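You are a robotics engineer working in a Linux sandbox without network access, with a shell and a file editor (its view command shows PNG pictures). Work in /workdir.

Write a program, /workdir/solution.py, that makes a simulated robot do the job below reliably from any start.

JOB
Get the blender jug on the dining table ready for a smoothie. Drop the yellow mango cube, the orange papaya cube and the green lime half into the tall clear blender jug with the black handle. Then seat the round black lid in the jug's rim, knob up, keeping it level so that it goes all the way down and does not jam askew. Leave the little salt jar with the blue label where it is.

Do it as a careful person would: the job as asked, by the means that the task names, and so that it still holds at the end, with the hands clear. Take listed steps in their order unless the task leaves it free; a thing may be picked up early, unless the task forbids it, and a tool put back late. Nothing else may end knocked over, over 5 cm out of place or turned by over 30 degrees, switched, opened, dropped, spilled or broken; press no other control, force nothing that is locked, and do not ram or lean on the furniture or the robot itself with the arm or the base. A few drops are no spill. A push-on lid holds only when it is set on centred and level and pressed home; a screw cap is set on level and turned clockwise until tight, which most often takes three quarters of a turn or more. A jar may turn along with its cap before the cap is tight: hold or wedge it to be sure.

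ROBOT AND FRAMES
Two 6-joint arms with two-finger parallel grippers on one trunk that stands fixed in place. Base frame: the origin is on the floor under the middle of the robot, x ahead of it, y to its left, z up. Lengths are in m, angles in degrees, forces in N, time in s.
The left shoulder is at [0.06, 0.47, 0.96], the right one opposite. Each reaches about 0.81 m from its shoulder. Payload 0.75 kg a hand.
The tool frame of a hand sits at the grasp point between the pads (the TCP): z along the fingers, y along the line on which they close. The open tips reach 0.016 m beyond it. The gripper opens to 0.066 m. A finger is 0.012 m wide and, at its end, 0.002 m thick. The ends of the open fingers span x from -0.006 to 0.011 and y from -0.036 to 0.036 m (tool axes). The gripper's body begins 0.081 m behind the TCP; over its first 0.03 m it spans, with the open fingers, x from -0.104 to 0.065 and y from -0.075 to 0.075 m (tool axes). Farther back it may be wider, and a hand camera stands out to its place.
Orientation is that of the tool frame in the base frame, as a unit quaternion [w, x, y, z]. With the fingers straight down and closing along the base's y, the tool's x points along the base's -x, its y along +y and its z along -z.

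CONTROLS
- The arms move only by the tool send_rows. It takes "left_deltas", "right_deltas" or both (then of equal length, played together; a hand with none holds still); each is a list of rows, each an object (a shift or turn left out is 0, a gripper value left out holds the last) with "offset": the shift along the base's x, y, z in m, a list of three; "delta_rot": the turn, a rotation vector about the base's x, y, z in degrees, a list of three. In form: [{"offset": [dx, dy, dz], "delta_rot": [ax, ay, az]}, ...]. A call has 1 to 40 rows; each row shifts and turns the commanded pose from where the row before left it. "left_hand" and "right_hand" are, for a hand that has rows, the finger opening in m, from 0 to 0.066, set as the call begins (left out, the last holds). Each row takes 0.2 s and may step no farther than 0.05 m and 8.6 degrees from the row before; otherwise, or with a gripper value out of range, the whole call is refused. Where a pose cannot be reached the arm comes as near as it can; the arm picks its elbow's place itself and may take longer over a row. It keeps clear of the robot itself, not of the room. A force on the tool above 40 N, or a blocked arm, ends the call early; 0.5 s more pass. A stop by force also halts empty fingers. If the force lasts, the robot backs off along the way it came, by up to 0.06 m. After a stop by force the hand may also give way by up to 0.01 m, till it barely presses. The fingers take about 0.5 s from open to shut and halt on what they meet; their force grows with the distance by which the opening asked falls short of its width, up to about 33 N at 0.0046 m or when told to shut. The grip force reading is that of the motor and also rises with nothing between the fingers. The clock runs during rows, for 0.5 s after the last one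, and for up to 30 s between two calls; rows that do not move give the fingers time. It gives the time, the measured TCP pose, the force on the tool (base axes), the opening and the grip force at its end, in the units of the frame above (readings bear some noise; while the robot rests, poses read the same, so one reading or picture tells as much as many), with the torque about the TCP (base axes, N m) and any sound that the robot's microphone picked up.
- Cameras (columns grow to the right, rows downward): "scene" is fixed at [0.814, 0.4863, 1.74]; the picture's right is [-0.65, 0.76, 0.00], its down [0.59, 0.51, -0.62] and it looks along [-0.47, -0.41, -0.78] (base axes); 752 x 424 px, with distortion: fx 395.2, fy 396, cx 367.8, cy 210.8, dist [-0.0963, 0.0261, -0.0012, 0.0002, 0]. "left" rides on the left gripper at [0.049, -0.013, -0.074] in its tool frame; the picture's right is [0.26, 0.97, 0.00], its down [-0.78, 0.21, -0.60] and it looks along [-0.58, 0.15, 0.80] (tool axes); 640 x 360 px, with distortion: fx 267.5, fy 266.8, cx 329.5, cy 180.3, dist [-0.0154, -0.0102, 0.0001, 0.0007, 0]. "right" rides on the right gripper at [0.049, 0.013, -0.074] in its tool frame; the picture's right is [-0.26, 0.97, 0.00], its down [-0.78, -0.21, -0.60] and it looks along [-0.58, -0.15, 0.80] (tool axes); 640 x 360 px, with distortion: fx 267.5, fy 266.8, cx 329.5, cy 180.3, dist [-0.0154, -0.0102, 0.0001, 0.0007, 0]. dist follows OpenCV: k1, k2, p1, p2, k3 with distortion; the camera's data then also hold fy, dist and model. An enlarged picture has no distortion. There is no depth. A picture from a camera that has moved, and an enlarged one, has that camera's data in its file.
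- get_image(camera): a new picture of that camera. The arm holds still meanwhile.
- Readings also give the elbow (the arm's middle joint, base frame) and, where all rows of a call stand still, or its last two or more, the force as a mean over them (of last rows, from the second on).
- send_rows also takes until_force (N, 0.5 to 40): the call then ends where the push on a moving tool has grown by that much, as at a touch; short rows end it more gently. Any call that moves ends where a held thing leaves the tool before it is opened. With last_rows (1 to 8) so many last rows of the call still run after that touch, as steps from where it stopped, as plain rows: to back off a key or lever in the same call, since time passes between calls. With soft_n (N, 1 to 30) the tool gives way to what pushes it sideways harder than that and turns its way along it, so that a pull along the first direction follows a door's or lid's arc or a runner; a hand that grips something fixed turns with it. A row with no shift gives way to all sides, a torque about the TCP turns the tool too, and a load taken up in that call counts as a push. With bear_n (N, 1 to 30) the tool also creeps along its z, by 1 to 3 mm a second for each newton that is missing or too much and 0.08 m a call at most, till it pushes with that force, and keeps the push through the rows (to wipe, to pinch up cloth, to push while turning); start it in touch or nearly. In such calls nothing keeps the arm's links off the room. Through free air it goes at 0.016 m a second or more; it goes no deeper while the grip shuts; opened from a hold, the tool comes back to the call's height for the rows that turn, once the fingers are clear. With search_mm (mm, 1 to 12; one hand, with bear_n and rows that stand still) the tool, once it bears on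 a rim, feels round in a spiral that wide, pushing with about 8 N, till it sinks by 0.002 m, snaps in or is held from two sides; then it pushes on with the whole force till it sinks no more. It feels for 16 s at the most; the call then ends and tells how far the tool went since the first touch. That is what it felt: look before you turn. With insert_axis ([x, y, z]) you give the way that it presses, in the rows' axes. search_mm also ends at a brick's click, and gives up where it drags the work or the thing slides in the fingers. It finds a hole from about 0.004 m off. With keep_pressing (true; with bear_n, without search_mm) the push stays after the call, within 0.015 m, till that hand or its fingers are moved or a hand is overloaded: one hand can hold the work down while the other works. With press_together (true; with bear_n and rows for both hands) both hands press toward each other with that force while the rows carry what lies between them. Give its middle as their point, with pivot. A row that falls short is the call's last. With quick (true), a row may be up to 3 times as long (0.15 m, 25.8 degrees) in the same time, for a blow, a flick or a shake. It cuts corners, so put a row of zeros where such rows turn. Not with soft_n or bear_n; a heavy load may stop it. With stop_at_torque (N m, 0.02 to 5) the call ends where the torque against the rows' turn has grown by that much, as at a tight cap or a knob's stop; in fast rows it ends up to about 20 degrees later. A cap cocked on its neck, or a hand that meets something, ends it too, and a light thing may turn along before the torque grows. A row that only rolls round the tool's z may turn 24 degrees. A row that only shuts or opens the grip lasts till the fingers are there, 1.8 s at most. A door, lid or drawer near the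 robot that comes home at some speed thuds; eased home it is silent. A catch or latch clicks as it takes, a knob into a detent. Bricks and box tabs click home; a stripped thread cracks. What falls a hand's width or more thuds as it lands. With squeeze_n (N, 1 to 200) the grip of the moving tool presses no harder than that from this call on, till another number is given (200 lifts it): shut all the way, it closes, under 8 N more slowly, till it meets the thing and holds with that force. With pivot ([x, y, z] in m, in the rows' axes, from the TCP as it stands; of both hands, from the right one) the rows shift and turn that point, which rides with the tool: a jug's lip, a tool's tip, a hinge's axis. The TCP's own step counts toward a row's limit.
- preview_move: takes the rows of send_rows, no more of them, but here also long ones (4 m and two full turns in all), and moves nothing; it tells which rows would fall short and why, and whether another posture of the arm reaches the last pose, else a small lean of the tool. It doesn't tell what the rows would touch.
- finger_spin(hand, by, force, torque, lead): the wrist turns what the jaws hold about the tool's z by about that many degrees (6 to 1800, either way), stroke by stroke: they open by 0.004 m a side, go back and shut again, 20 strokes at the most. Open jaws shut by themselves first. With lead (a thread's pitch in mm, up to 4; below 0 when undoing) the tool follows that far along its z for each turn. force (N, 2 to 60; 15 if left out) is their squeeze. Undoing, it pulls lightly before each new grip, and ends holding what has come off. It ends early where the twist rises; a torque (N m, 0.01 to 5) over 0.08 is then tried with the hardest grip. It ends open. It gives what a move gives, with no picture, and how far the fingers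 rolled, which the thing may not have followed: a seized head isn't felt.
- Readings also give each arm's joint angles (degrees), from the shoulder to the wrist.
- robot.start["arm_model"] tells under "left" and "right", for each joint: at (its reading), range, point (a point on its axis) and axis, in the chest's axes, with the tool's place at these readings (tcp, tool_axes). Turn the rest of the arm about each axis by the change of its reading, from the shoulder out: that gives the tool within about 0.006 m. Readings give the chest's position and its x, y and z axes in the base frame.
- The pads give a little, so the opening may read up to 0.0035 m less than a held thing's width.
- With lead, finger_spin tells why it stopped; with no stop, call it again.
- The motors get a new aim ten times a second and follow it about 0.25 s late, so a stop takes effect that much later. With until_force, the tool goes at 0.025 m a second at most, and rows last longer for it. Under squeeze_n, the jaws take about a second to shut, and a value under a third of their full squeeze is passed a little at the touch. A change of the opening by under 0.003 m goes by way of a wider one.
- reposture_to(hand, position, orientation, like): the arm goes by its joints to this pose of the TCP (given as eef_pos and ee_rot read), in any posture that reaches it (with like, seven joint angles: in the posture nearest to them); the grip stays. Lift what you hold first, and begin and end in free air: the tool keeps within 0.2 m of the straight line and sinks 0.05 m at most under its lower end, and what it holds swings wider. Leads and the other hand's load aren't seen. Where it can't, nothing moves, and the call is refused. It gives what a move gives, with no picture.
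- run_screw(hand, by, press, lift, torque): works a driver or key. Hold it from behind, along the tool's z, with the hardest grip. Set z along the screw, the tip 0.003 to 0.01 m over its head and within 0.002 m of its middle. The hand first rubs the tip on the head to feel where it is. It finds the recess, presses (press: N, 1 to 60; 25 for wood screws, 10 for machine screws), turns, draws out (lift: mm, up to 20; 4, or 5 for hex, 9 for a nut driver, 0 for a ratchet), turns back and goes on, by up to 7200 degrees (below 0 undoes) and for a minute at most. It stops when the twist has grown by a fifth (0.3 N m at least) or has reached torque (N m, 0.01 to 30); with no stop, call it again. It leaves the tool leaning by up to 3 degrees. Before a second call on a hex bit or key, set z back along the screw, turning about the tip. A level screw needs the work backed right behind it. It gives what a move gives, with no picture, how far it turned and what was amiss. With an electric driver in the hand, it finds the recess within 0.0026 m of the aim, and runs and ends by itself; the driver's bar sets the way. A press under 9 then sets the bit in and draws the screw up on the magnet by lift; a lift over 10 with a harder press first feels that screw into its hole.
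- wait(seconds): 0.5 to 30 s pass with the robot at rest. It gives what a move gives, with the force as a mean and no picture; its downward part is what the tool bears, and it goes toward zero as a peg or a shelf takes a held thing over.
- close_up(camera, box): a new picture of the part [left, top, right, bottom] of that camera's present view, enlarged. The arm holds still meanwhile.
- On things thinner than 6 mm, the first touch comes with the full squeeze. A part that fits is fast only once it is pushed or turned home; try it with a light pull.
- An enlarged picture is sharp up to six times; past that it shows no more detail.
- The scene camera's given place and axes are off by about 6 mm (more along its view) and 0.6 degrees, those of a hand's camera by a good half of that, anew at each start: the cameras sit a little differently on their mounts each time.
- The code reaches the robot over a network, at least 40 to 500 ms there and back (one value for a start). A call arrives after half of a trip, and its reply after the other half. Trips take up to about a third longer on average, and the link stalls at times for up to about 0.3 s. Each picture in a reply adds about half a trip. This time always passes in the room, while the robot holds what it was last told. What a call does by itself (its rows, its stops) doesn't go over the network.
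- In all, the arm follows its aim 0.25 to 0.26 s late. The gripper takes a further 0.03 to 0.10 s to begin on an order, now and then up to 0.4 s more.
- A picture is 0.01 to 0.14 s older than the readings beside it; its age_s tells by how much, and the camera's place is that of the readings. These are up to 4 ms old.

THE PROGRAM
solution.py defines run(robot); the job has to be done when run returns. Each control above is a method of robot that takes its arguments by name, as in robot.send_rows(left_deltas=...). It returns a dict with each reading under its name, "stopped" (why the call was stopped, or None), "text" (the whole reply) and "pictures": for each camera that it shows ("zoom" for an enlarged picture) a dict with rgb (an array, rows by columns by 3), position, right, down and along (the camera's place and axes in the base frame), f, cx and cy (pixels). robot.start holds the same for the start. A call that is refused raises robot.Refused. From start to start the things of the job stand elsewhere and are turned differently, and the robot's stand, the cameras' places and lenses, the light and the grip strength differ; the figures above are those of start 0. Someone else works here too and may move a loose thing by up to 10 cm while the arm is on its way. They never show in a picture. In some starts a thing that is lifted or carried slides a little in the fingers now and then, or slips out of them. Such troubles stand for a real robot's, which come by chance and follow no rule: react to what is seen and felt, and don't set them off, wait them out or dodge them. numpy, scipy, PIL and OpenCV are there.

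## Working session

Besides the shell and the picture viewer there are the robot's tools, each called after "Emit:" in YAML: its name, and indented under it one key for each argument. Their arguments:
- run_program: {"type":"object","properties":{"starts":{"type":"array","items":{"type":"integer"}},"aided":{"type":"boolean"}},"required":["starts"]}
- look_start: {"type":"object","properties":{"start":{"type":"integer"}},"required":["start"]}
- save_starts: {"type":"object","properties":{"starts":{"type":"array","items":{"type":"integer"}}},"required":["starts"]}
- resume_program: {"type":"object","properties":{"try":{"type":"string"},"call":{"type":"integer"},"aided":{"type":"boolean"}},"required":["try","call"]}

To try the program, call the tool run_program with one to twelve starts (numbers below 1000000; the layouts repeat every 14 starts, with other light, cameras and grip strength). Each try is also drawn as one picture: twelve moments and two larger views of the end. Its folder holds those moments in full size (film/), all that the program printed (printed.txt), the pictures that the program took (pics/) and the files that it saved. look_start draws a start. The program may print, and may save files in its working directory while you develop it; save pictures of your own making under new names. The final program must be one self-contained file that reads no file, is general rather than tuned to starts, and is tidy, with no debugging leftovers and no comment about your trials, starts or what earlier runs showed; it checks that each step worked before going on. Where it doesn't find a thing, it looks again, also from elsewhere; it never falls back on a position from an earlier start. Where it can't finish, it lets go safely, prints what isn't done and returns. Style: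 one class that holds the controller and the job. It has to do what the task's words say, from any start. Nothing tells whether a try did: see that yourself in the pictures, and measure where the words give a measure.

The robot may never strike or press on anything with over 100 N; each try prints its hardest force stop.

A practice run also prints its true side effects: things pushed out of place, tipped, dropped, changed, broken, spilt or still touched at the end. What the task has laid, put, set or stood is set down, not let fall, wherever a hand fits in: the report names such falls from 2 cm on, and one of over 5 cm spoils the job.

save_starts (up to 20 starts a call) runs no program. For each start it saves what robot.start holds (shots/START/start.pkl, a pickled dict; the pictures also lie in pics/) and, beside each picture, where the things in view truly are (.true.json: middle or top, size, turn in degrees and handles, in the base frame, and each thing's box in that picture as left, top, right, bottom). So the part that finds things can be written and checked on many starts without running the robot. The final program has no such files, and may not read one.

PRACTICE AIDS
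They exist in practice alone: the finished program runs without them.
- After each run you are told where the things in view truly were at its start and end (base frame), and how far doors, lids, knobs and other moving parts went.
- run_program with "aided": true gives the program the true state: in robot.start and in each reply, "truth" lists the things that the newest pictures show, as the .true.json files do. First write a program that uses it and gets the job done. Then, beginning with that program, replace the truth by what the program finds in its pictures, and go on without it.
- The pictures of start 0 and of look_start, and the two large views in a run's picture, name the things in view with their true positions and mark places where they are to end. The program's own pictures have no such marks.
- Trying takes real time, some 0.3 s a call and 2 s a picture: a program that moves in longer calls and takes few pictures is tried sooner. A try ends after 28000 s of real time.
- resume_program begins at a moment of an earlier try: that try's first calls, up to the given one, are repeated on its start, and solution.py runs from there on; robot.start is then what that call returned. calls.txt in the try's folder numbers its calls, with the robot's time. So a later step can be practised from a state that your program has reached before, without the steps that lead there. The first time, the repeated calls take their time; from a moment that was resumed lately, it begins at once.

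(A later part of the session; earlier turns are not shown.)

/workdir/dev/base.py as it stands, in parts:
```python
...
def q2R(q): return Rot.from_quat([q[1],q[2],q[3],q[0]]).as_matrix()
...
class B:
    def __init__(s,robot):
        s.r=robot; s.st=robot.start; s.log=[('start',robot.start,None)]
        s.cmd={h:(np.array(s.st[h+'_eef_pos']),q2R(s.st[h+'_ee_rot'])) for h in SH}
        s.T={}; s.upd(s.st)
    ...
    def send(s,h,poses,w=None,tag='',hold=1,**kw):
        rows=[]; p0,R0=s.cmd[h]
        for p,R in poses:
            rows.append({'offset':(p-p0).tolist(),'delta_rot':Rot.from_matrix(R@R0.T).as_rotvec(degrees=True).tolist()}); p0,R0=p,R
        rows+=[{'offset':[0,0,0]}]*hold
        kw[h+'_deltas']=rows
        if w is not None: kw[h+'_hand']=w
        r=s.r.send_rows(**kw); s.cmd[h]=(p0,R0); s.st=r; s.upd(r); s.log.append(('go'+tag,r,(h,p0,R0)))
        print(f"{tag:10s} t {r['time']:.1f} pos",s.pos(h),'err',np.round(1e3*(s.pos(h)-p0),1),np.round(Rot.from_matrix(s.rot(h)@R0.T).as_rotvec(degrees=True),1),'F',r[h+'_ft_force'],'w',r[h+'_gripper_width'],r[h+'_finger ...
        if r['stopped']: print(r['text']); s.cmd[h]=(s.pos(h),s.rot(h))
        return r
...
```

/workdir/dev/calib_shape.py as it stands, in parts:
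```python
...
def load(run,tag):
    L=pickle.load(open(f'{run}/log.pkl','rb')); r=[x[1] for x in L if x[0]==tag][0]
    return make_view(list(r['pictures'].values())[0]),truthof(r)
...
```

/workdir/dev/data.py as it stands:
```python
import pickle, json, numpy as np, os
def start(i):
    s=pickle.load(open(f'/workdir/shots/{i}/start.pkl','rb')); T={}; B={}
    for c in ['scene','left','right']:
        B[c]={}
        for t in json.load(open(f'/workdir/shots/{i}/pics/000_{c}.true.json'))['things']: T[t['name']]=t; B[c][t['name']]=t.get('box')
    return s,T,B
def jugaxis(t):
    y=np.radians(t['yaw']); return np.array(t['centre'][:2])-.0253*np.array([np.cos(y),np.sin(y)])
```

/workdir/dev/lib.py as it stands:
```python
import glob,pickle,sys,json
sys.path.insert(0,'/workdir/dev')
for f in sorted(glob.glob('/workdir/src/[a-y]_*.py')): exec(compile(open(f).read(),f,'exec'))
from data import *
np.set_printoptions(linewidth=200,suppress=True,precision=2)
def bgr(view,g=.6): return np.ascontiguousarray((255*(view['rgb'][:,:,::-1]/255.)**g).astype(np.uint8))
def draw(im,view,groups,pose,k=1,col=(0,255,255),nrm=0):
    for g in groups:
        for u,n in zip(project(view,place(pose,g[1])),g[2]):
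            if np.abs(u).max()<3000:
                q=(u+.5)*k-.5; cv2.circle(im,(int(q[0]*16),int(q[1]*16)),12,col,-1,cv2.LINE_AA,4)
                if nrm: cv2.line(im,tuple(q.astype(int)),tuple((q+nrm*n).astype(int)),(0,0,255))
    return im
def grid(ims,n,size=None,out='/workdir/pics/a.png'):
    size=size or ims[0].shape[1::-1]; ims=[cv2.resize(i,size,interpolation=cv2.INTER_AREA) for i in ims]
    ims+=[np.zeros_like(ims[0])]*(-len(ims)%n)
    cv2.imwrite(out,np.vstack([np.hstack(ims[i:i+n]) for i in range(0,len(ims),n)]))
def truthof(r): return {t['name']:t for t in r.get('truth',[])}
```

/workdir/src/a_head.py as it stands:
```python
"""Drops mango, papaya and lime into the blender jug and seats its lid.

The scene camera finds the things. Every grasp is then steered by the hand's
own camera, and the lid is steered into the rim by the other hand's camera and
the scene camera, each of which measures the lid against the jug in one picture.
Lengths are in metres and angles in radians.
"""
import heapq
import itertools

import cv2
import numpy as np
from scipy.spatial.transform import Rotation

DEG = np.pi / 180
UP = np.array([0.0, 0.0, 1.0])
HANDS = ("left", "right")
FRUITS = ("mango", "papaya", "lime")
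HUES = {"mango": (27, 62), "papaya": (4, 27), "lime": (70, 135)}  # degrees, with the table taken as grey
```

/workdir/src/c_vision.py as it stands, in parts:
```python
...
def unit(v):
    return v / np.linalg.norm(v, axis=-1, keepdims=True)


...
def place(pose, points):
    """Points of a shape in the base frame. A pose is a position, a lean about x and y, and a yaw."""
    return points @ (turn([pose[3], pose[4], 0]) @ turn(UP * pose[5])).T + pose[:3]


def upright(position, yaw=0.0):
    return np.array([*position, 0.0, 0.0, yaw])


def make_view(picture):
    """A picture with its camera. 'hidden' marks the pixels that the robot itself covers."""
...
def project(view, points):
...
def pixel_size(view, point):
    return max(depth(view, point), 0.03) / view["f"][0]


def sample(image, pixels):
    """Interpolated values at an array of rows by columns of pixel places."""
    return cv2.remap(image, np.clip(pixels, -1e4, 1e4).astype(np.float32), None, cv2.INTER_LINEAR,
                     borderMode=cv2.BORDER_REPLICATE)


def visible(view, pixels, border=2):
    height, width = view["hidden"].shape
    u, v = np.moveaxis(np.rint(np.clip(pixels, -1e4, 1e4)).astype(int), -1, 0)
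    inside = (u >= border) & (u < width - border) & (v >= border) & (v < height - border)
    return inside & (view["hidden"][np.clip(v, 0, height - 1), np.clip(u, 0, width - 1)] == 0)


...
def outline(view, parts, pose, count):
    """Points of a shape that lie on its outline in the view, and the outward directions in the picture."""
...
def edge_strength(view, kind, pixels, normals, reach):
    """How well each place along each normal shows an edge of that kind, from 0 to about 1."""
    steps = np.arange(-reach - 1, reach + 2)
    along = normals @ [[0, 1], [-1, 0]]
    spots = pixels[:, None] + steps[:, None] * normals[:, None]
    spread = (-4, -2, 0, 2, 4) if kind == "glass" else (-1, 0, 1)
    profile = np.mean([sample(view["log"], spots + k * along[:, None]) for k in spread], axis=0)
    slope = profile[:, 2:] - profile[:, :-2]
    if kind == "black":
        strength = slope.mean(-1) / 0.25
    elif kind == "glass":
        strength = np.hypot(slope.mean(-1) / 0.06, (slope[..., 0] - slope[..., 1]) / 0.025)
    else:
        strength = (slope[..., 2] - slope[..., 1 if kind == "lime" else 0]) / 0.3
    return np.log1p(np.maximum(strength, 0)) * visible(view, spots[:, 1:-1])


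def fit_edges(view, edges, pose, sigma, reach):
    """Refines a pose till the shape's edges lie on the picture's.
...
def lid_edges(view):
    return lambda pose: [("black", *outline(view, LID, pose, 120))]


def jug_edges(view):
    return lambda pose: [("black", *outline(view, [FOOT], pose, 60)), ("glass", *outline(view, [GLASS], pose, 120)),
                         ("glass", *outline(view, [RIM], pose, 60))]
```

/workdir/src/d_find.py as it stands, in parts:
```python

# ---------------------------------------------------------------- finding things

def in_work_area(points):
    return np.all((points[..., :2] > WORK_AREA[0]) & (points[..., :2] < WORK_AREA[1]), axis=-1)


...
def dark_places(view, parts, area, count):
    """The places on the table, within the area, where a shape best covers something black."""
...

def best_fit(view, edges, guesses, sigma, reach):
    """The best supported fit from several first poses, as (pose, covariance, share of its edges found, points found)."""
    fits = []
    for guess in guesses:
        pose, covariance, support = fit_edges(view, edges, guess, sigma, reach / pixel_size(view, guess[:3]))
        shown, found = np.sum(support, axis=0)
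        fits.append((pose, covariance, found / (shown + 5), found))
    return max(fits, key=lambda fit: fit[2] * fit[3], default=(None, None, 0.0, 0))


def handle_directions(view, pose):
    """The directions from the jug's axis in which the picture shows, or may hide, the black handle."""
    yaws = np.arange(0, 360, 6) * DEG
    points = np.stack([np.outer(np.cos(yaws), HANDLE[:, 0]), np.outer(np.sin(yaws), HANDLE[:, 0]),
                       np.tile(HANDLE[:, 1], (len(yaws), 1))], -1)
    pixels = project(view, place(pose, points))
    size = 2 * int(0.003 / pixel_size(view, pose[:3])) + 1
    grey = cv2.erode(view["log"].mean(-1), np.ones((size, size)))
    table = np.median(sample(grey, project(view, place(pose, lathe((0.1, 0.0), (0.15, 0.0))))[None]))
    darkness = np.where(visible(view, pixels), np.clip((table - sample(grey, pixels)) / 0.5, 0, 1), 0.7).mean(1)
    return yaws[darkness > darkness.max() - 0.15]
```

View /workdir/pics/a.png

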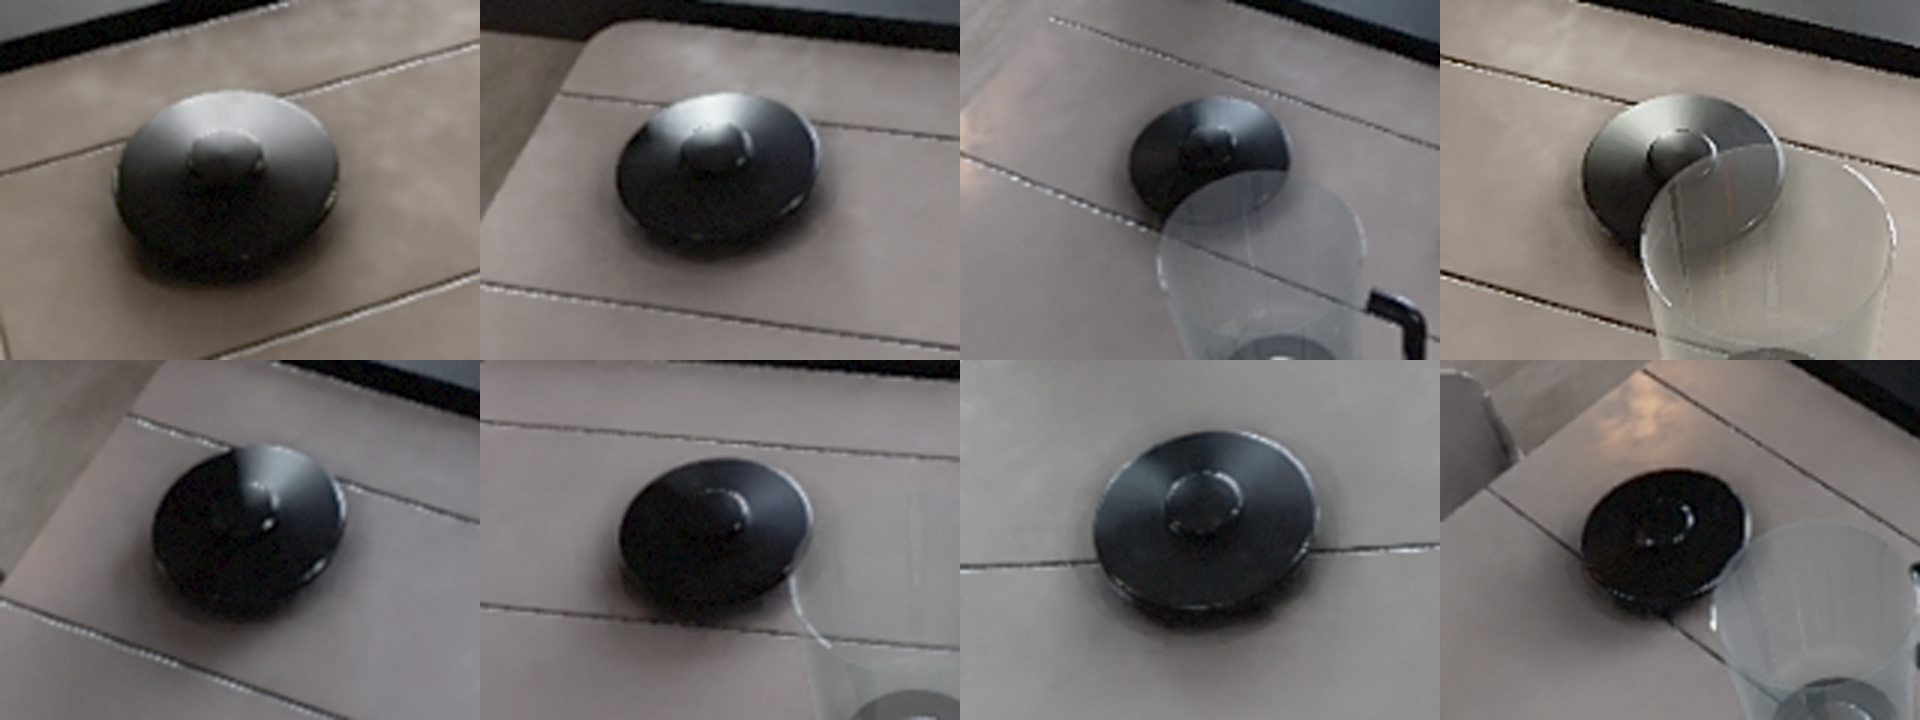

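```bash
cd /workdir; python3 - <<'E'
s=open('src/c_vision.py').read()
s=s.replace('''        strength = slope.mean(-1) / 0.25
''','''        strength = slope.mean(-1) / 0.25
    elif kind == "glossy":  # black, but it may mirror a window
        strength = np.hypot(np.maximum(slope.mean(-1) / 0.25, -slope.mean(-1) / 0.4),
                            np.maximum(slope[..., 0] - slope[..., 2], 0) / 0.1)
''')
s=s.replace('[("black", *outline(view, LID, pose, 120))]','[("glossy", *outline(view, LID, pose, 120))]')
open('src/c_vision.py','w').write(s)
s=open('src/d_find.py').read()
s=s[:s.index('    size = 2 * int(0.003')]
s+='''    across = unit(np.gradient(pixels, axis=1) + 1e-9) @ [[0, 1], [-1, 0]] / pixel_size(view, pose[:3])
    grey = view["log"].mean(-1)
    middle = np.min([sample(grey, pixels + k * across) for k in (-0.003, 0, 0.003)], axis=0)
    ridge = np.minimum(sample(grey, pixels + 0.016 * across), sample(grey, pixels - 0.016 * across)) - middle
    score = np.where(visible(view, pixels), np.clip(ridge / 0.3, 0, 1), 0.5).mean(1)
    return yaws[score > score.max() - 0.15] if score.max() > 0.4 else yaws
'''
open('src/d_find.py','w').write(s)
E
cat > dev/t5.py <<'E'
from lib import *
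R=[]
for i in range(80):
    s,T,B=start(i); v=make_view(s['pictures']['scene']); row=f'{i:2d} '; flag=False
    for n,parts,ed,tr in (('jug',[FOOT],jug_edges(v),jugaxis(T['blender jug'])),('lid',LID,lid_edges(v),np.array(T['blender lid']['centre'][:2]))):
        C=dark_places(v,parts,WORK_AREA,8)
        F=[best_fit(v,ed,[upright(c)],[.02,.02,.004,.01,.01,1e-3],.015) for c in C]
        d=[np.linalg.norm(f[0][:2]-tr) for f in F]
        good=[k for k in range(len(F)) if d[k]<.04]; bad=[k for k in range(len(F)) if d[k]>=.04]
        g=max(good,key=lambda k:F[k][2]*F[k][3],default=None); b=max(bad,key=lambda k:F[k][2]*F[k][3],default=None)
        row+=f"| {n} "+(f"#{g} {d[g]*1e3:2.0f}mm {F[g][2]:.2f} {F[g][3]:3d}" if g is not None else 'NONE')+(f" bad {F[b][2]:.2f} {F[b][3]:3d} " if b is not None else ' ')
        if n=='lid': R.append((F[g][2],F[b][2])); flag|=F[g][2]<.7 or F[b][2]>.58
        if n=='jug' and g is not None:
            y=handle_directions(v,F[g][0]); e=(y/DEG-T['blender jug']['yaw']+180)%360-180; row+=f"h{len(y)} {e.min():.0f}..{e.max():.0f} "; flag|=abs(e).max()>20
    if flag: print(row)
print(np.percentile(R,[0,5,50,95,100],axis=0).T)
E
cd dev; python3 t5.py
```

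```text
 5 | jug #0  9mm 0.86 210 bad 0.47 116 h3 -167..1 | lid #3 15mm 0.81 104 bad 0.45  59 
12 | jug #0 11mm 0.89 219 bad 0.41 101 h3 -2..142 | lid #0 11mm 0.78  98 bad 0.39  49 
19 | jug #0 15mm 0.71 175 bad 0.35  85 h2 -5..1 | lid #0 24mm 0.39  49 bad 0.32  40 
33 | jug #0  2mm 0.75 184 bad 0.46 112 h1 1..1 | lid #7  1mm 0.66  84 bad 0.33  41 
53 | jug #0  7mm 0.77 188 bad 0.33  82 h1 1..1 | lid #0  7mm 0.70  87 bad 0.46  58 
55 | jug #0  3mm 0.85 209 bad 0.46 112 h2 -3..3 | lid #0  4mm 0.90 112 bad 0.58  73 
71 | jug #0  6mm 0.83 203 bad 0.54 132 h3 -178..2 | lid #0 10mm 0.90 113 bad 0.42  52 
77 | jug #0  4mm 0.84 206 bad 0.47 115 h2 -2..4 | lid #0  8mm 0.66  82 bad 0.38  47 
[[0.39 0.72 0.85 0.96 0.96]
 [0.26 0.28 0.36 0.47 0.58]]
```

```bash
cd /workdir; python3 - <<'E'
s=open('src/d_find.py').read()
a=s.index('def best_fit'); b=s.index('def handle_directions')
s=s[:a]+'''def best_fit(view, edges, guesses, sigma, reach):
    """The best supported fit from several first poses and from the neighbours of the best of them."""
    def fit_from(guess):
        pose, covariance, support = fit_edges(view, edges, guess, sigma, reach / pixel_size(view, guess[:3]))
        shown, found = np.sum(support, axis=0)
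        return Fit(pose, covariance, found / (shown + 5), found)

    fits = sorted(map(fit_from, guesses), key=lambda fit: -fit.share * fit.found)
    if not fits:
        return Fit(None, None, 0.0, 0)
    if fits[0].share < 0.8:
        steps = [np.r_[np.cos(a), np.sin(a), np.zeros(4)] * reach for a in np.arange(0, 360, 60) * DEG]
        fits += [fit_from(fit.pose + step) for fit in fits[:2] for step in steps]
    return max(fits, key=lambda fit: fit.share * fit.found)


'''+s[b:]
s=s.replace('''# ---------------------------------------------------------------- finding things
''','''# ---------------------------------------------------------------- finding things

Fit = collections.namedtuple("Fit", "pose covariance share found")  # share and number of edge points found

''')
open('src/d_find.py','w').write(s)
s=open('src/a_head.py').read()
s=s.replace('import heapq','import collections\nimport heapq')
open('src/a_head.py','w').write(s)
E
cat > dev/t5.py <<'E'
from lib import *
R=[]
for i in range(80):
    s,T,B=start(i); v=make_view(s['pictures']['scene']); row=f'{i:2d} '; flag=False; r=[]
    for n,parts,ed,tr in (('jug',[FOOT],jug_edges(v),jugaxis(T['blender jug'])),('lid',LID,lid_edges(v),np.array(T['blender lid']['centre'][:2]))):
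        C=dark_places(v,parts,WORK_AREA,8)
        f=best_fit(v,ed,[upright(c) for c in C],[.02,.02,.004,.01,.01,1e-3],.015)
        b=best_fit(v,ed,[upright(c) for c in C if np.linalg.norm(c[:2]-tr)>.08],[.02,.02,.004,.01,.01,1e-3],.015)
        d=np.linalg.norm(f.pose[:2]-tr)
        row+=f"| {n} {d*1e3:2.0f}mm {f.share:.2f} bad {b.share:.2f}"; r+=[f.share,b.share]
        flag|=f.share<.7 or b.share>.58 or d>.025
    R.append(r)
    if flag: print(row)
print(np.percentile(R,[0,5,50,95,100],axis=0).T)
E
cd dev; python3 t5.py
```

```text
19 | jug 13mm 0.75 bad 0.39| lid 13mm 0.65 bad 0.31
33 | jug  3mm 0.77 bad 0.46| lid  1mm 0.69 bad 0.34
48 | jug 22mm 0.91 bad 0.36| lid 25mm 0.90 bad 0.35
53 | jug  7mm 0.77 bad 0.38| lid  7mm 0.70 bad 0.46
55 | jug  3mm 0.85 bad 0.47| lid  4mm 0.90 bad 0.59
77 | jug  4mm 0.84 bad 0.49| lid  6mm 0.66 bad 0.38
[[0.75 0.78 0.88 0.93 0.95]
 [0.36 0.37 0.46 0.54 0.56]
 [0.65 0.73 0.85 0.96 0.96]
 [0.28 0.32 0.38 0.52 0.59]]
```

```bash
cd /workdir/dev; cat > t7.py <<'E'
from lib import *
def get(run,tag,k=0):
    L=pickle.load(open(f'/workdir/runs/{run}/log.pkl','rb')); r=[x for x in L if x[0]==tag][k]
    return make_view(list(r[1]['pictures'].values())[0]),truthof(r[1]),r[2]
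if __name__=='__main__':
    ims=[]
    for tag,k in [('picf120',1),('picf45',1),('picf0',1),('picfgrip',1),('picl100',0),('picl30',0),('picl0',0),('piclgrip',0),('picllift',0)]:
        v,T,r=get('003_start7',tag,k); ims.append(bgr(v))
    grid(ims,3)
E
python3 t7.py
```

```text
(no output)
```

View /workdir/pics/a.png

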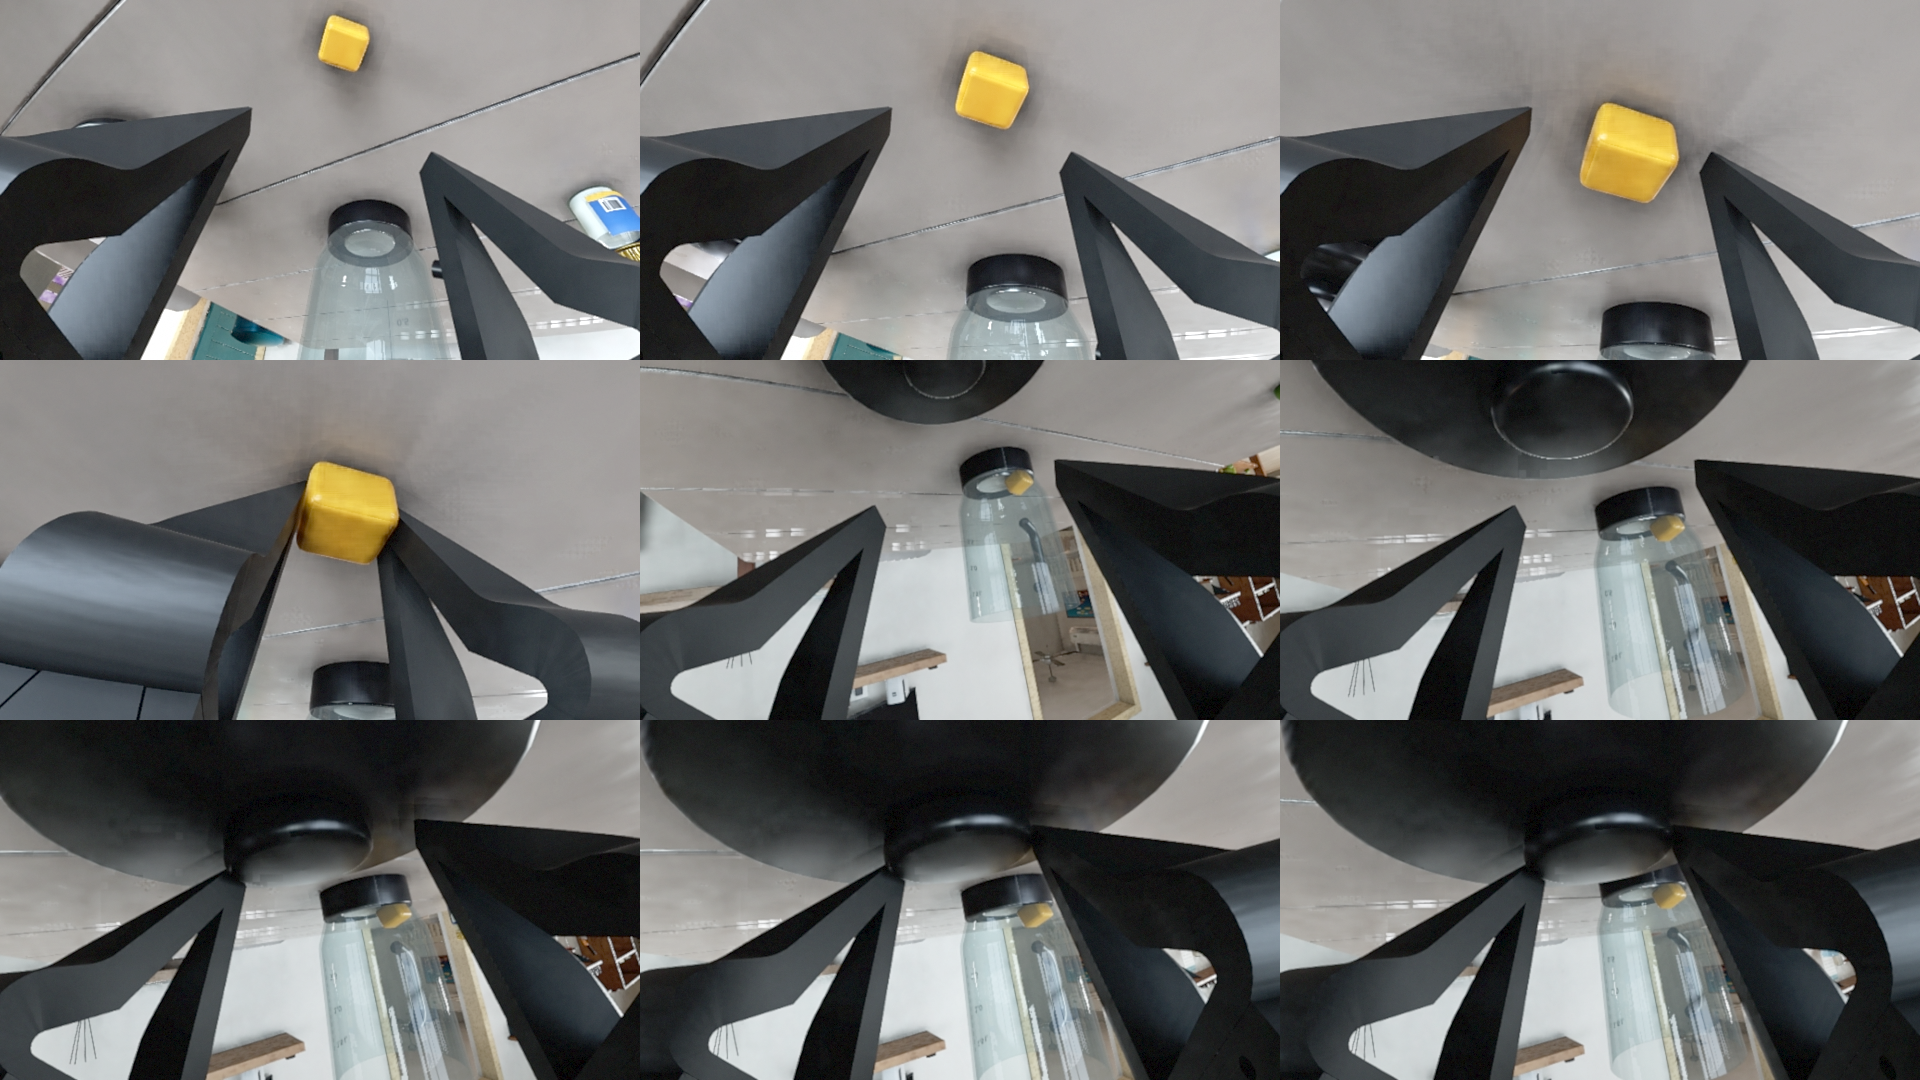

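```bash
cd /workdir/dev; cat > calib_finger.py <<'E'
from lib import *
from base import q2R
from scipy.optimize import least_squares
def finger(P,side,w=.066):
    a,b,t,tx0,tx1,tz,th=P
    return np.array([(x,side*(w/2+y),z) for x,y,z in [(tx0,0,tz),(tx1,0,tz),(tx0,th,tz),(tx1,th,tz),(-a,0,-.03),(b,0,-.03),(-a,t,-.03),(b,t,-.03)]])
def toolview(s,h):
    v=make_view(s['pictures'][h]); R=q2R(s[h+'_ee_rot']); p=np.array(s[h+'_eef_pos'])
    v['origin']=R.T@(v['origin']-p); v['axes']=R.T@v['axes']; return v
def edges(v,P):
    def f(pose):
        pts,n=outline(v,[finger(P,1),finger(P,-1)],pose,160); k=pts[:,2]>-.022
        return [('black',pts[k],n[k])]
    return f
if __name__=='__main__':
    P=[.02,.02,.014,-.006,.006,.016,.002]
    ims=[]
    for i,h in [(0,'left'),(0,'right'),(1,'left'),(6,'left'),(10,'left'),(10,'right')]:
        s,T,B=start(i); v=toolview(s,h); print(v['origin']*1e3,s[h+'_gripper_width'])
        f=best_fit(v,edges(v,P),[np.zeros(6)],[.004,.004,.004,.001,.001,.001],.008); print(f.pose[:3]*1e3,f.share)
        ims.append(draw(bgr(v),v,edges(v,P)(f.pose),f.pose))
    grid(ims,3)
E
python3 calib_finger.py
```

```text
[ 49.4  -12.91 -74.11] 0.066
[ 4.79  2.53 -5.08] 0.3793103448275862
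[ 48.15  12.76 -74.24] 0.0661
[ 5.32  1.36 -6.18] 0.35260115606936415
[ 49.55 -12.71 -74.21] 0.0659
[ 3.2  -4.85 -6.  ] 0.3333333333333333
[ 47.97 -12.46 -74.14] 0.066
[ 0.56 -1.79 -0.98] 0.32571428571428573
[ 48.04 -12.91 -74.02] 0.066
[ 2.51 -4.59 -5.59] 0.3390804597701149
[ 49.25  12.56 -74.13] 0.066
[ 5.16  1.81 -9.39] 0.3806818181818182
```

View /workdir/pics/a.png

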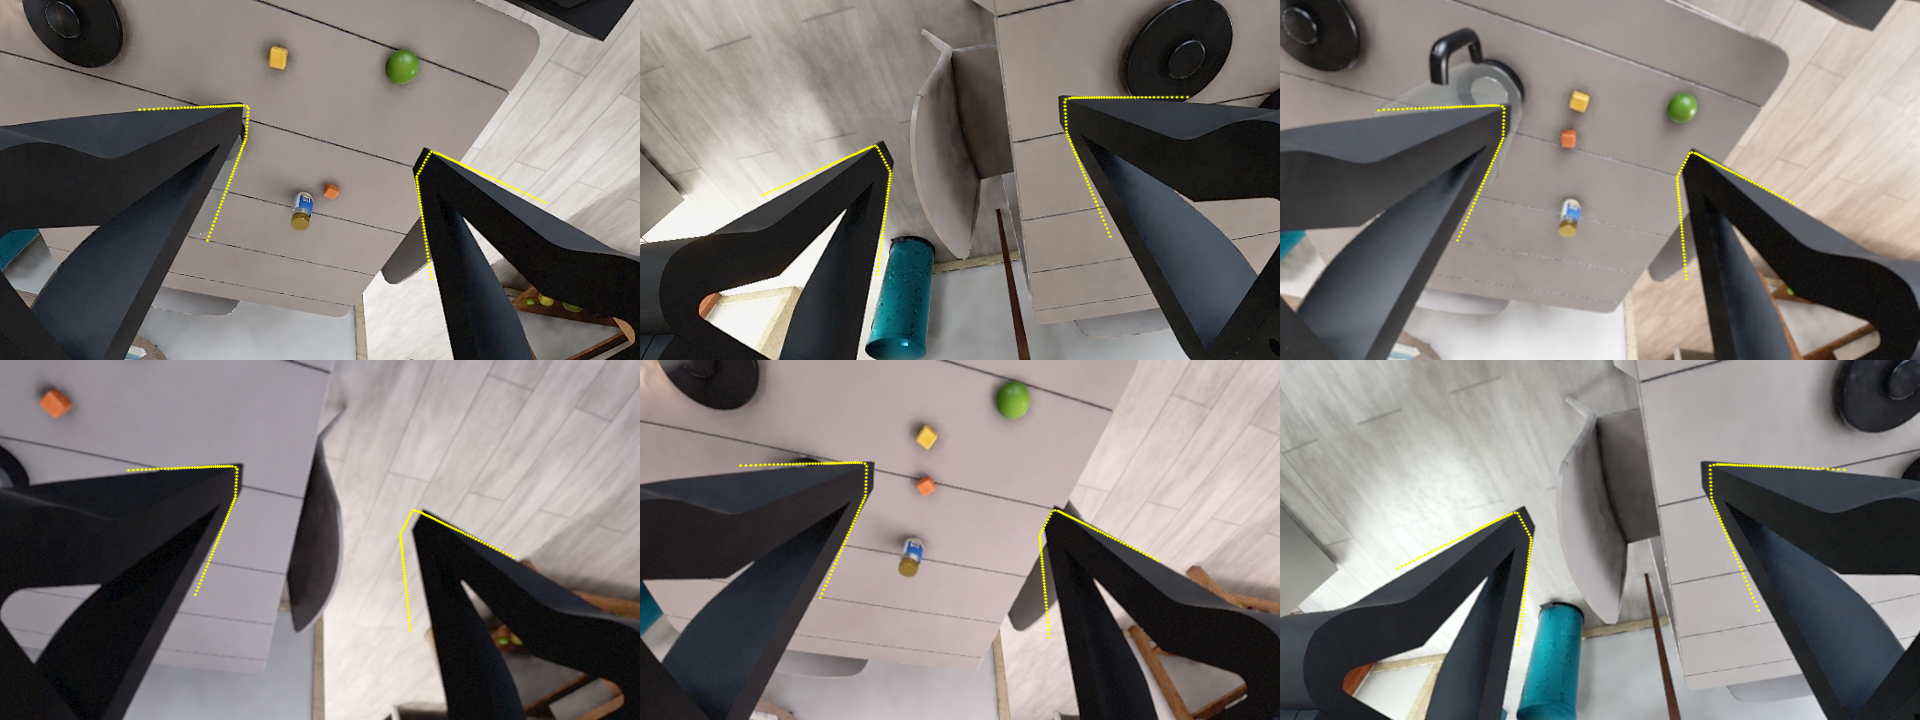

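```bash
cd /workdir/dev; cat > calib_finger2.py <<'E'
from calib_finger import *
def chain(P,side,w=.066):
    a,s_,b,t,tx0,tx1,tz,th=P
    return np.array([(x,side*(w/2+y),z) for x,y,z in [(-a,s_,-.03),(tx0,0,tz),(tx1,0,tz),(tx1,th,tz),(b,t,-.03)]])
def samples(P,side):
    c=chain(P,side); out=[]
    for k,n in ((0,14),(1,5),(3,14)):
        u=np.linspace(.12,.88,n)[:,None]; out.append((c[k]+(c[k+1]-c[k])*u,np.tile(c[k+1]-c[k],(n,1))))
    return np.vstack([o[0] for o in out]),np.vstack([o[1] for o in out])
def ed(v,P):
    def f(pose):
        G=[]
        for side in (1,-1):
            p,d=samples(P,side); t=project(v,p+.01*d+pose[:3])-project(v,p+pose[:3])
            G.append(('black',p,unit(t@[[0,1],[-1,0]])*side*SGN))
        return G
    return f
s,T,B=start(0); v=toolview(s,'right')
def dl(p,a,b): d=unit(b-a); return (p[0]-a[0])*d[1]-(p[1]-a[1])*d[0]
def res(x):
    P=x[:8]; L=project(v,chain(P,-1)+x[8:]); R=project(v,chain(P,1)+x[8:])
    r=[*(L[3]-(242,141)),*(L[1]-(253,162)),dl((218,360),L[0],L[1]),dl((120,212),L[3],L[4]),*(R[2]-(419,95)),*(R[1]-(420,123)),dl((550,360),R[0],R[1]),dl((640,110),R[3],R[4])]
    return np.r_[r,(x-x0)/[.02,.02,.02,.02,.002,.002,.002,.0005,.003,.003,.003]]
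x0=np.array([.02,0,.02,.014,-.006,.006,.016,.002,0,0,0]); x=least_squares(res,x0).x; print(x*1e3,res(x)[:12])
P=x[:8]
SGN=1
g=ed(v,P)(np.zeros(6)); SGN=1 if (g[0][2][16]@(project(v,np.array([0,0,.016]))-project(v,g[0][1][16])))>0 else -1; print('SGN',SGN)
V=[toolview(start(i)[0],h) for i in range(60) for h in ('left','right')]
for it in range(3):
    F=[best_fit(v,ed(v,P),[np.zeros(6)],[.004,.004,.004,.003,.003,.006],.008) for v in V]
    ok=[k for k,f in enumerate(F) if f.share>.6]; tr=np.array([F[k].pose for k in ok]); print(len(ok),np.mean([f.share for f in F]),tr.mean(0)*1e3,tr.std(0)*1e3)
    H=np.zeros((8,8)); gq=np.zeros(8)
    for k in ok:
        v=V[k]; pose=F[k].pose; G=ed(v,P)(pose); pts=np.vstack([g[1] for g in G]); n=np.vstack([g[2] for g in G]); px=project(v,place(pose,pts))
        st=edge_strength(v,'black',px,n,4); j=np.clip(st.argmax(1),1,7); r=np.arange(len(j)); a,b,c=st[r,j-1],st[r,j],st[r,j+1]
        off=j-4+(c-a)/np.maximum(2*(2*b-a-c),1e-6); w=(b>.5)*(abs(off)<3)/(1+off**2)
        Jp=np.stack([((project(v,place(pose,np.vstack([samples(P+1e-5*e,sd)[0] for sd in (1,-1)])))-px)*n).sum(1)/1e-5 for e in np.eye(8)],1)
        Jt=np.stack([((project(v,place(pose+1e-5*e,pts))-px)*n).sum(1)/1e-5 for e in np.eye(6)],1)
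        S=np.diag(1/np.square([.002,.002,.003,.003,.003,.006])); A=Jt.T*w@Jt+S; Bm=Jp.T*w@Jt; off=np.where(w>0,off,0)
        H+=Jp.T*w@Jp-Bm@np.linalg.solve(A,Bm.T); gq+=Jp.T*w@off-Bm@np.linalg.solve(A,Jt.T*w@off-S@pose)
    P=P+np.linalg.solve(H+np.diag(1/np.square([.01]*7+[.0002])),gq); print(P*1e3)
print(tr[::2].mean(0)*1e3,tr[1::2].mean(0)*1e3)
grid([draw(bgr(V[k]),V[k],ed(V[k],P)(F[k].pose),F[k].pose) for k in (0,1,2,12,20,21)],3)
E
python3 calib_finger2.py
```

```text
[22.71  5.39  5.69 53.7  -4.26  6.02 16.39  1.2   3.6   1.44  0.58] [-1.47 -0.61  1.54 -0.5  -0.01  0.65 -0.2   1.24  0.62 -0.1  -0.01  0.38]
SGN -1
115 0.75226106855321 [ 3.09 -0.38 -1.74  0.08 -0.27 -0.32] [2.63 2.04 3.09 0.76 0.19 3.79]
[17.12  4.34 17.86 21.44 -1.1   8.73 15.07  1.21]
120 0.8740610328638496 [ 0.05 -0.35 -0.3   0.1   0.19 -0.54] [2.64 2.09 3.33 0.48 0.2  2.89]
[16.4   4.04 17.68 21.59 -0.96  8.65 15.02  1.73]
120 0.8762910798122064 [-0.   -0.34 -0.05  0.11  0.02 -0.52] [2.64 2.09 3.34 0.55 0.23 2.95]
[16.43  4.06 17.62 21.76 -0.95  8.53 15.05  2.15]
[ 0.23 -0.29 -0.13 -0.1   0.01  0.98] [-0.24 -0.39  0.03  0.32  0.03 -2.01]
```

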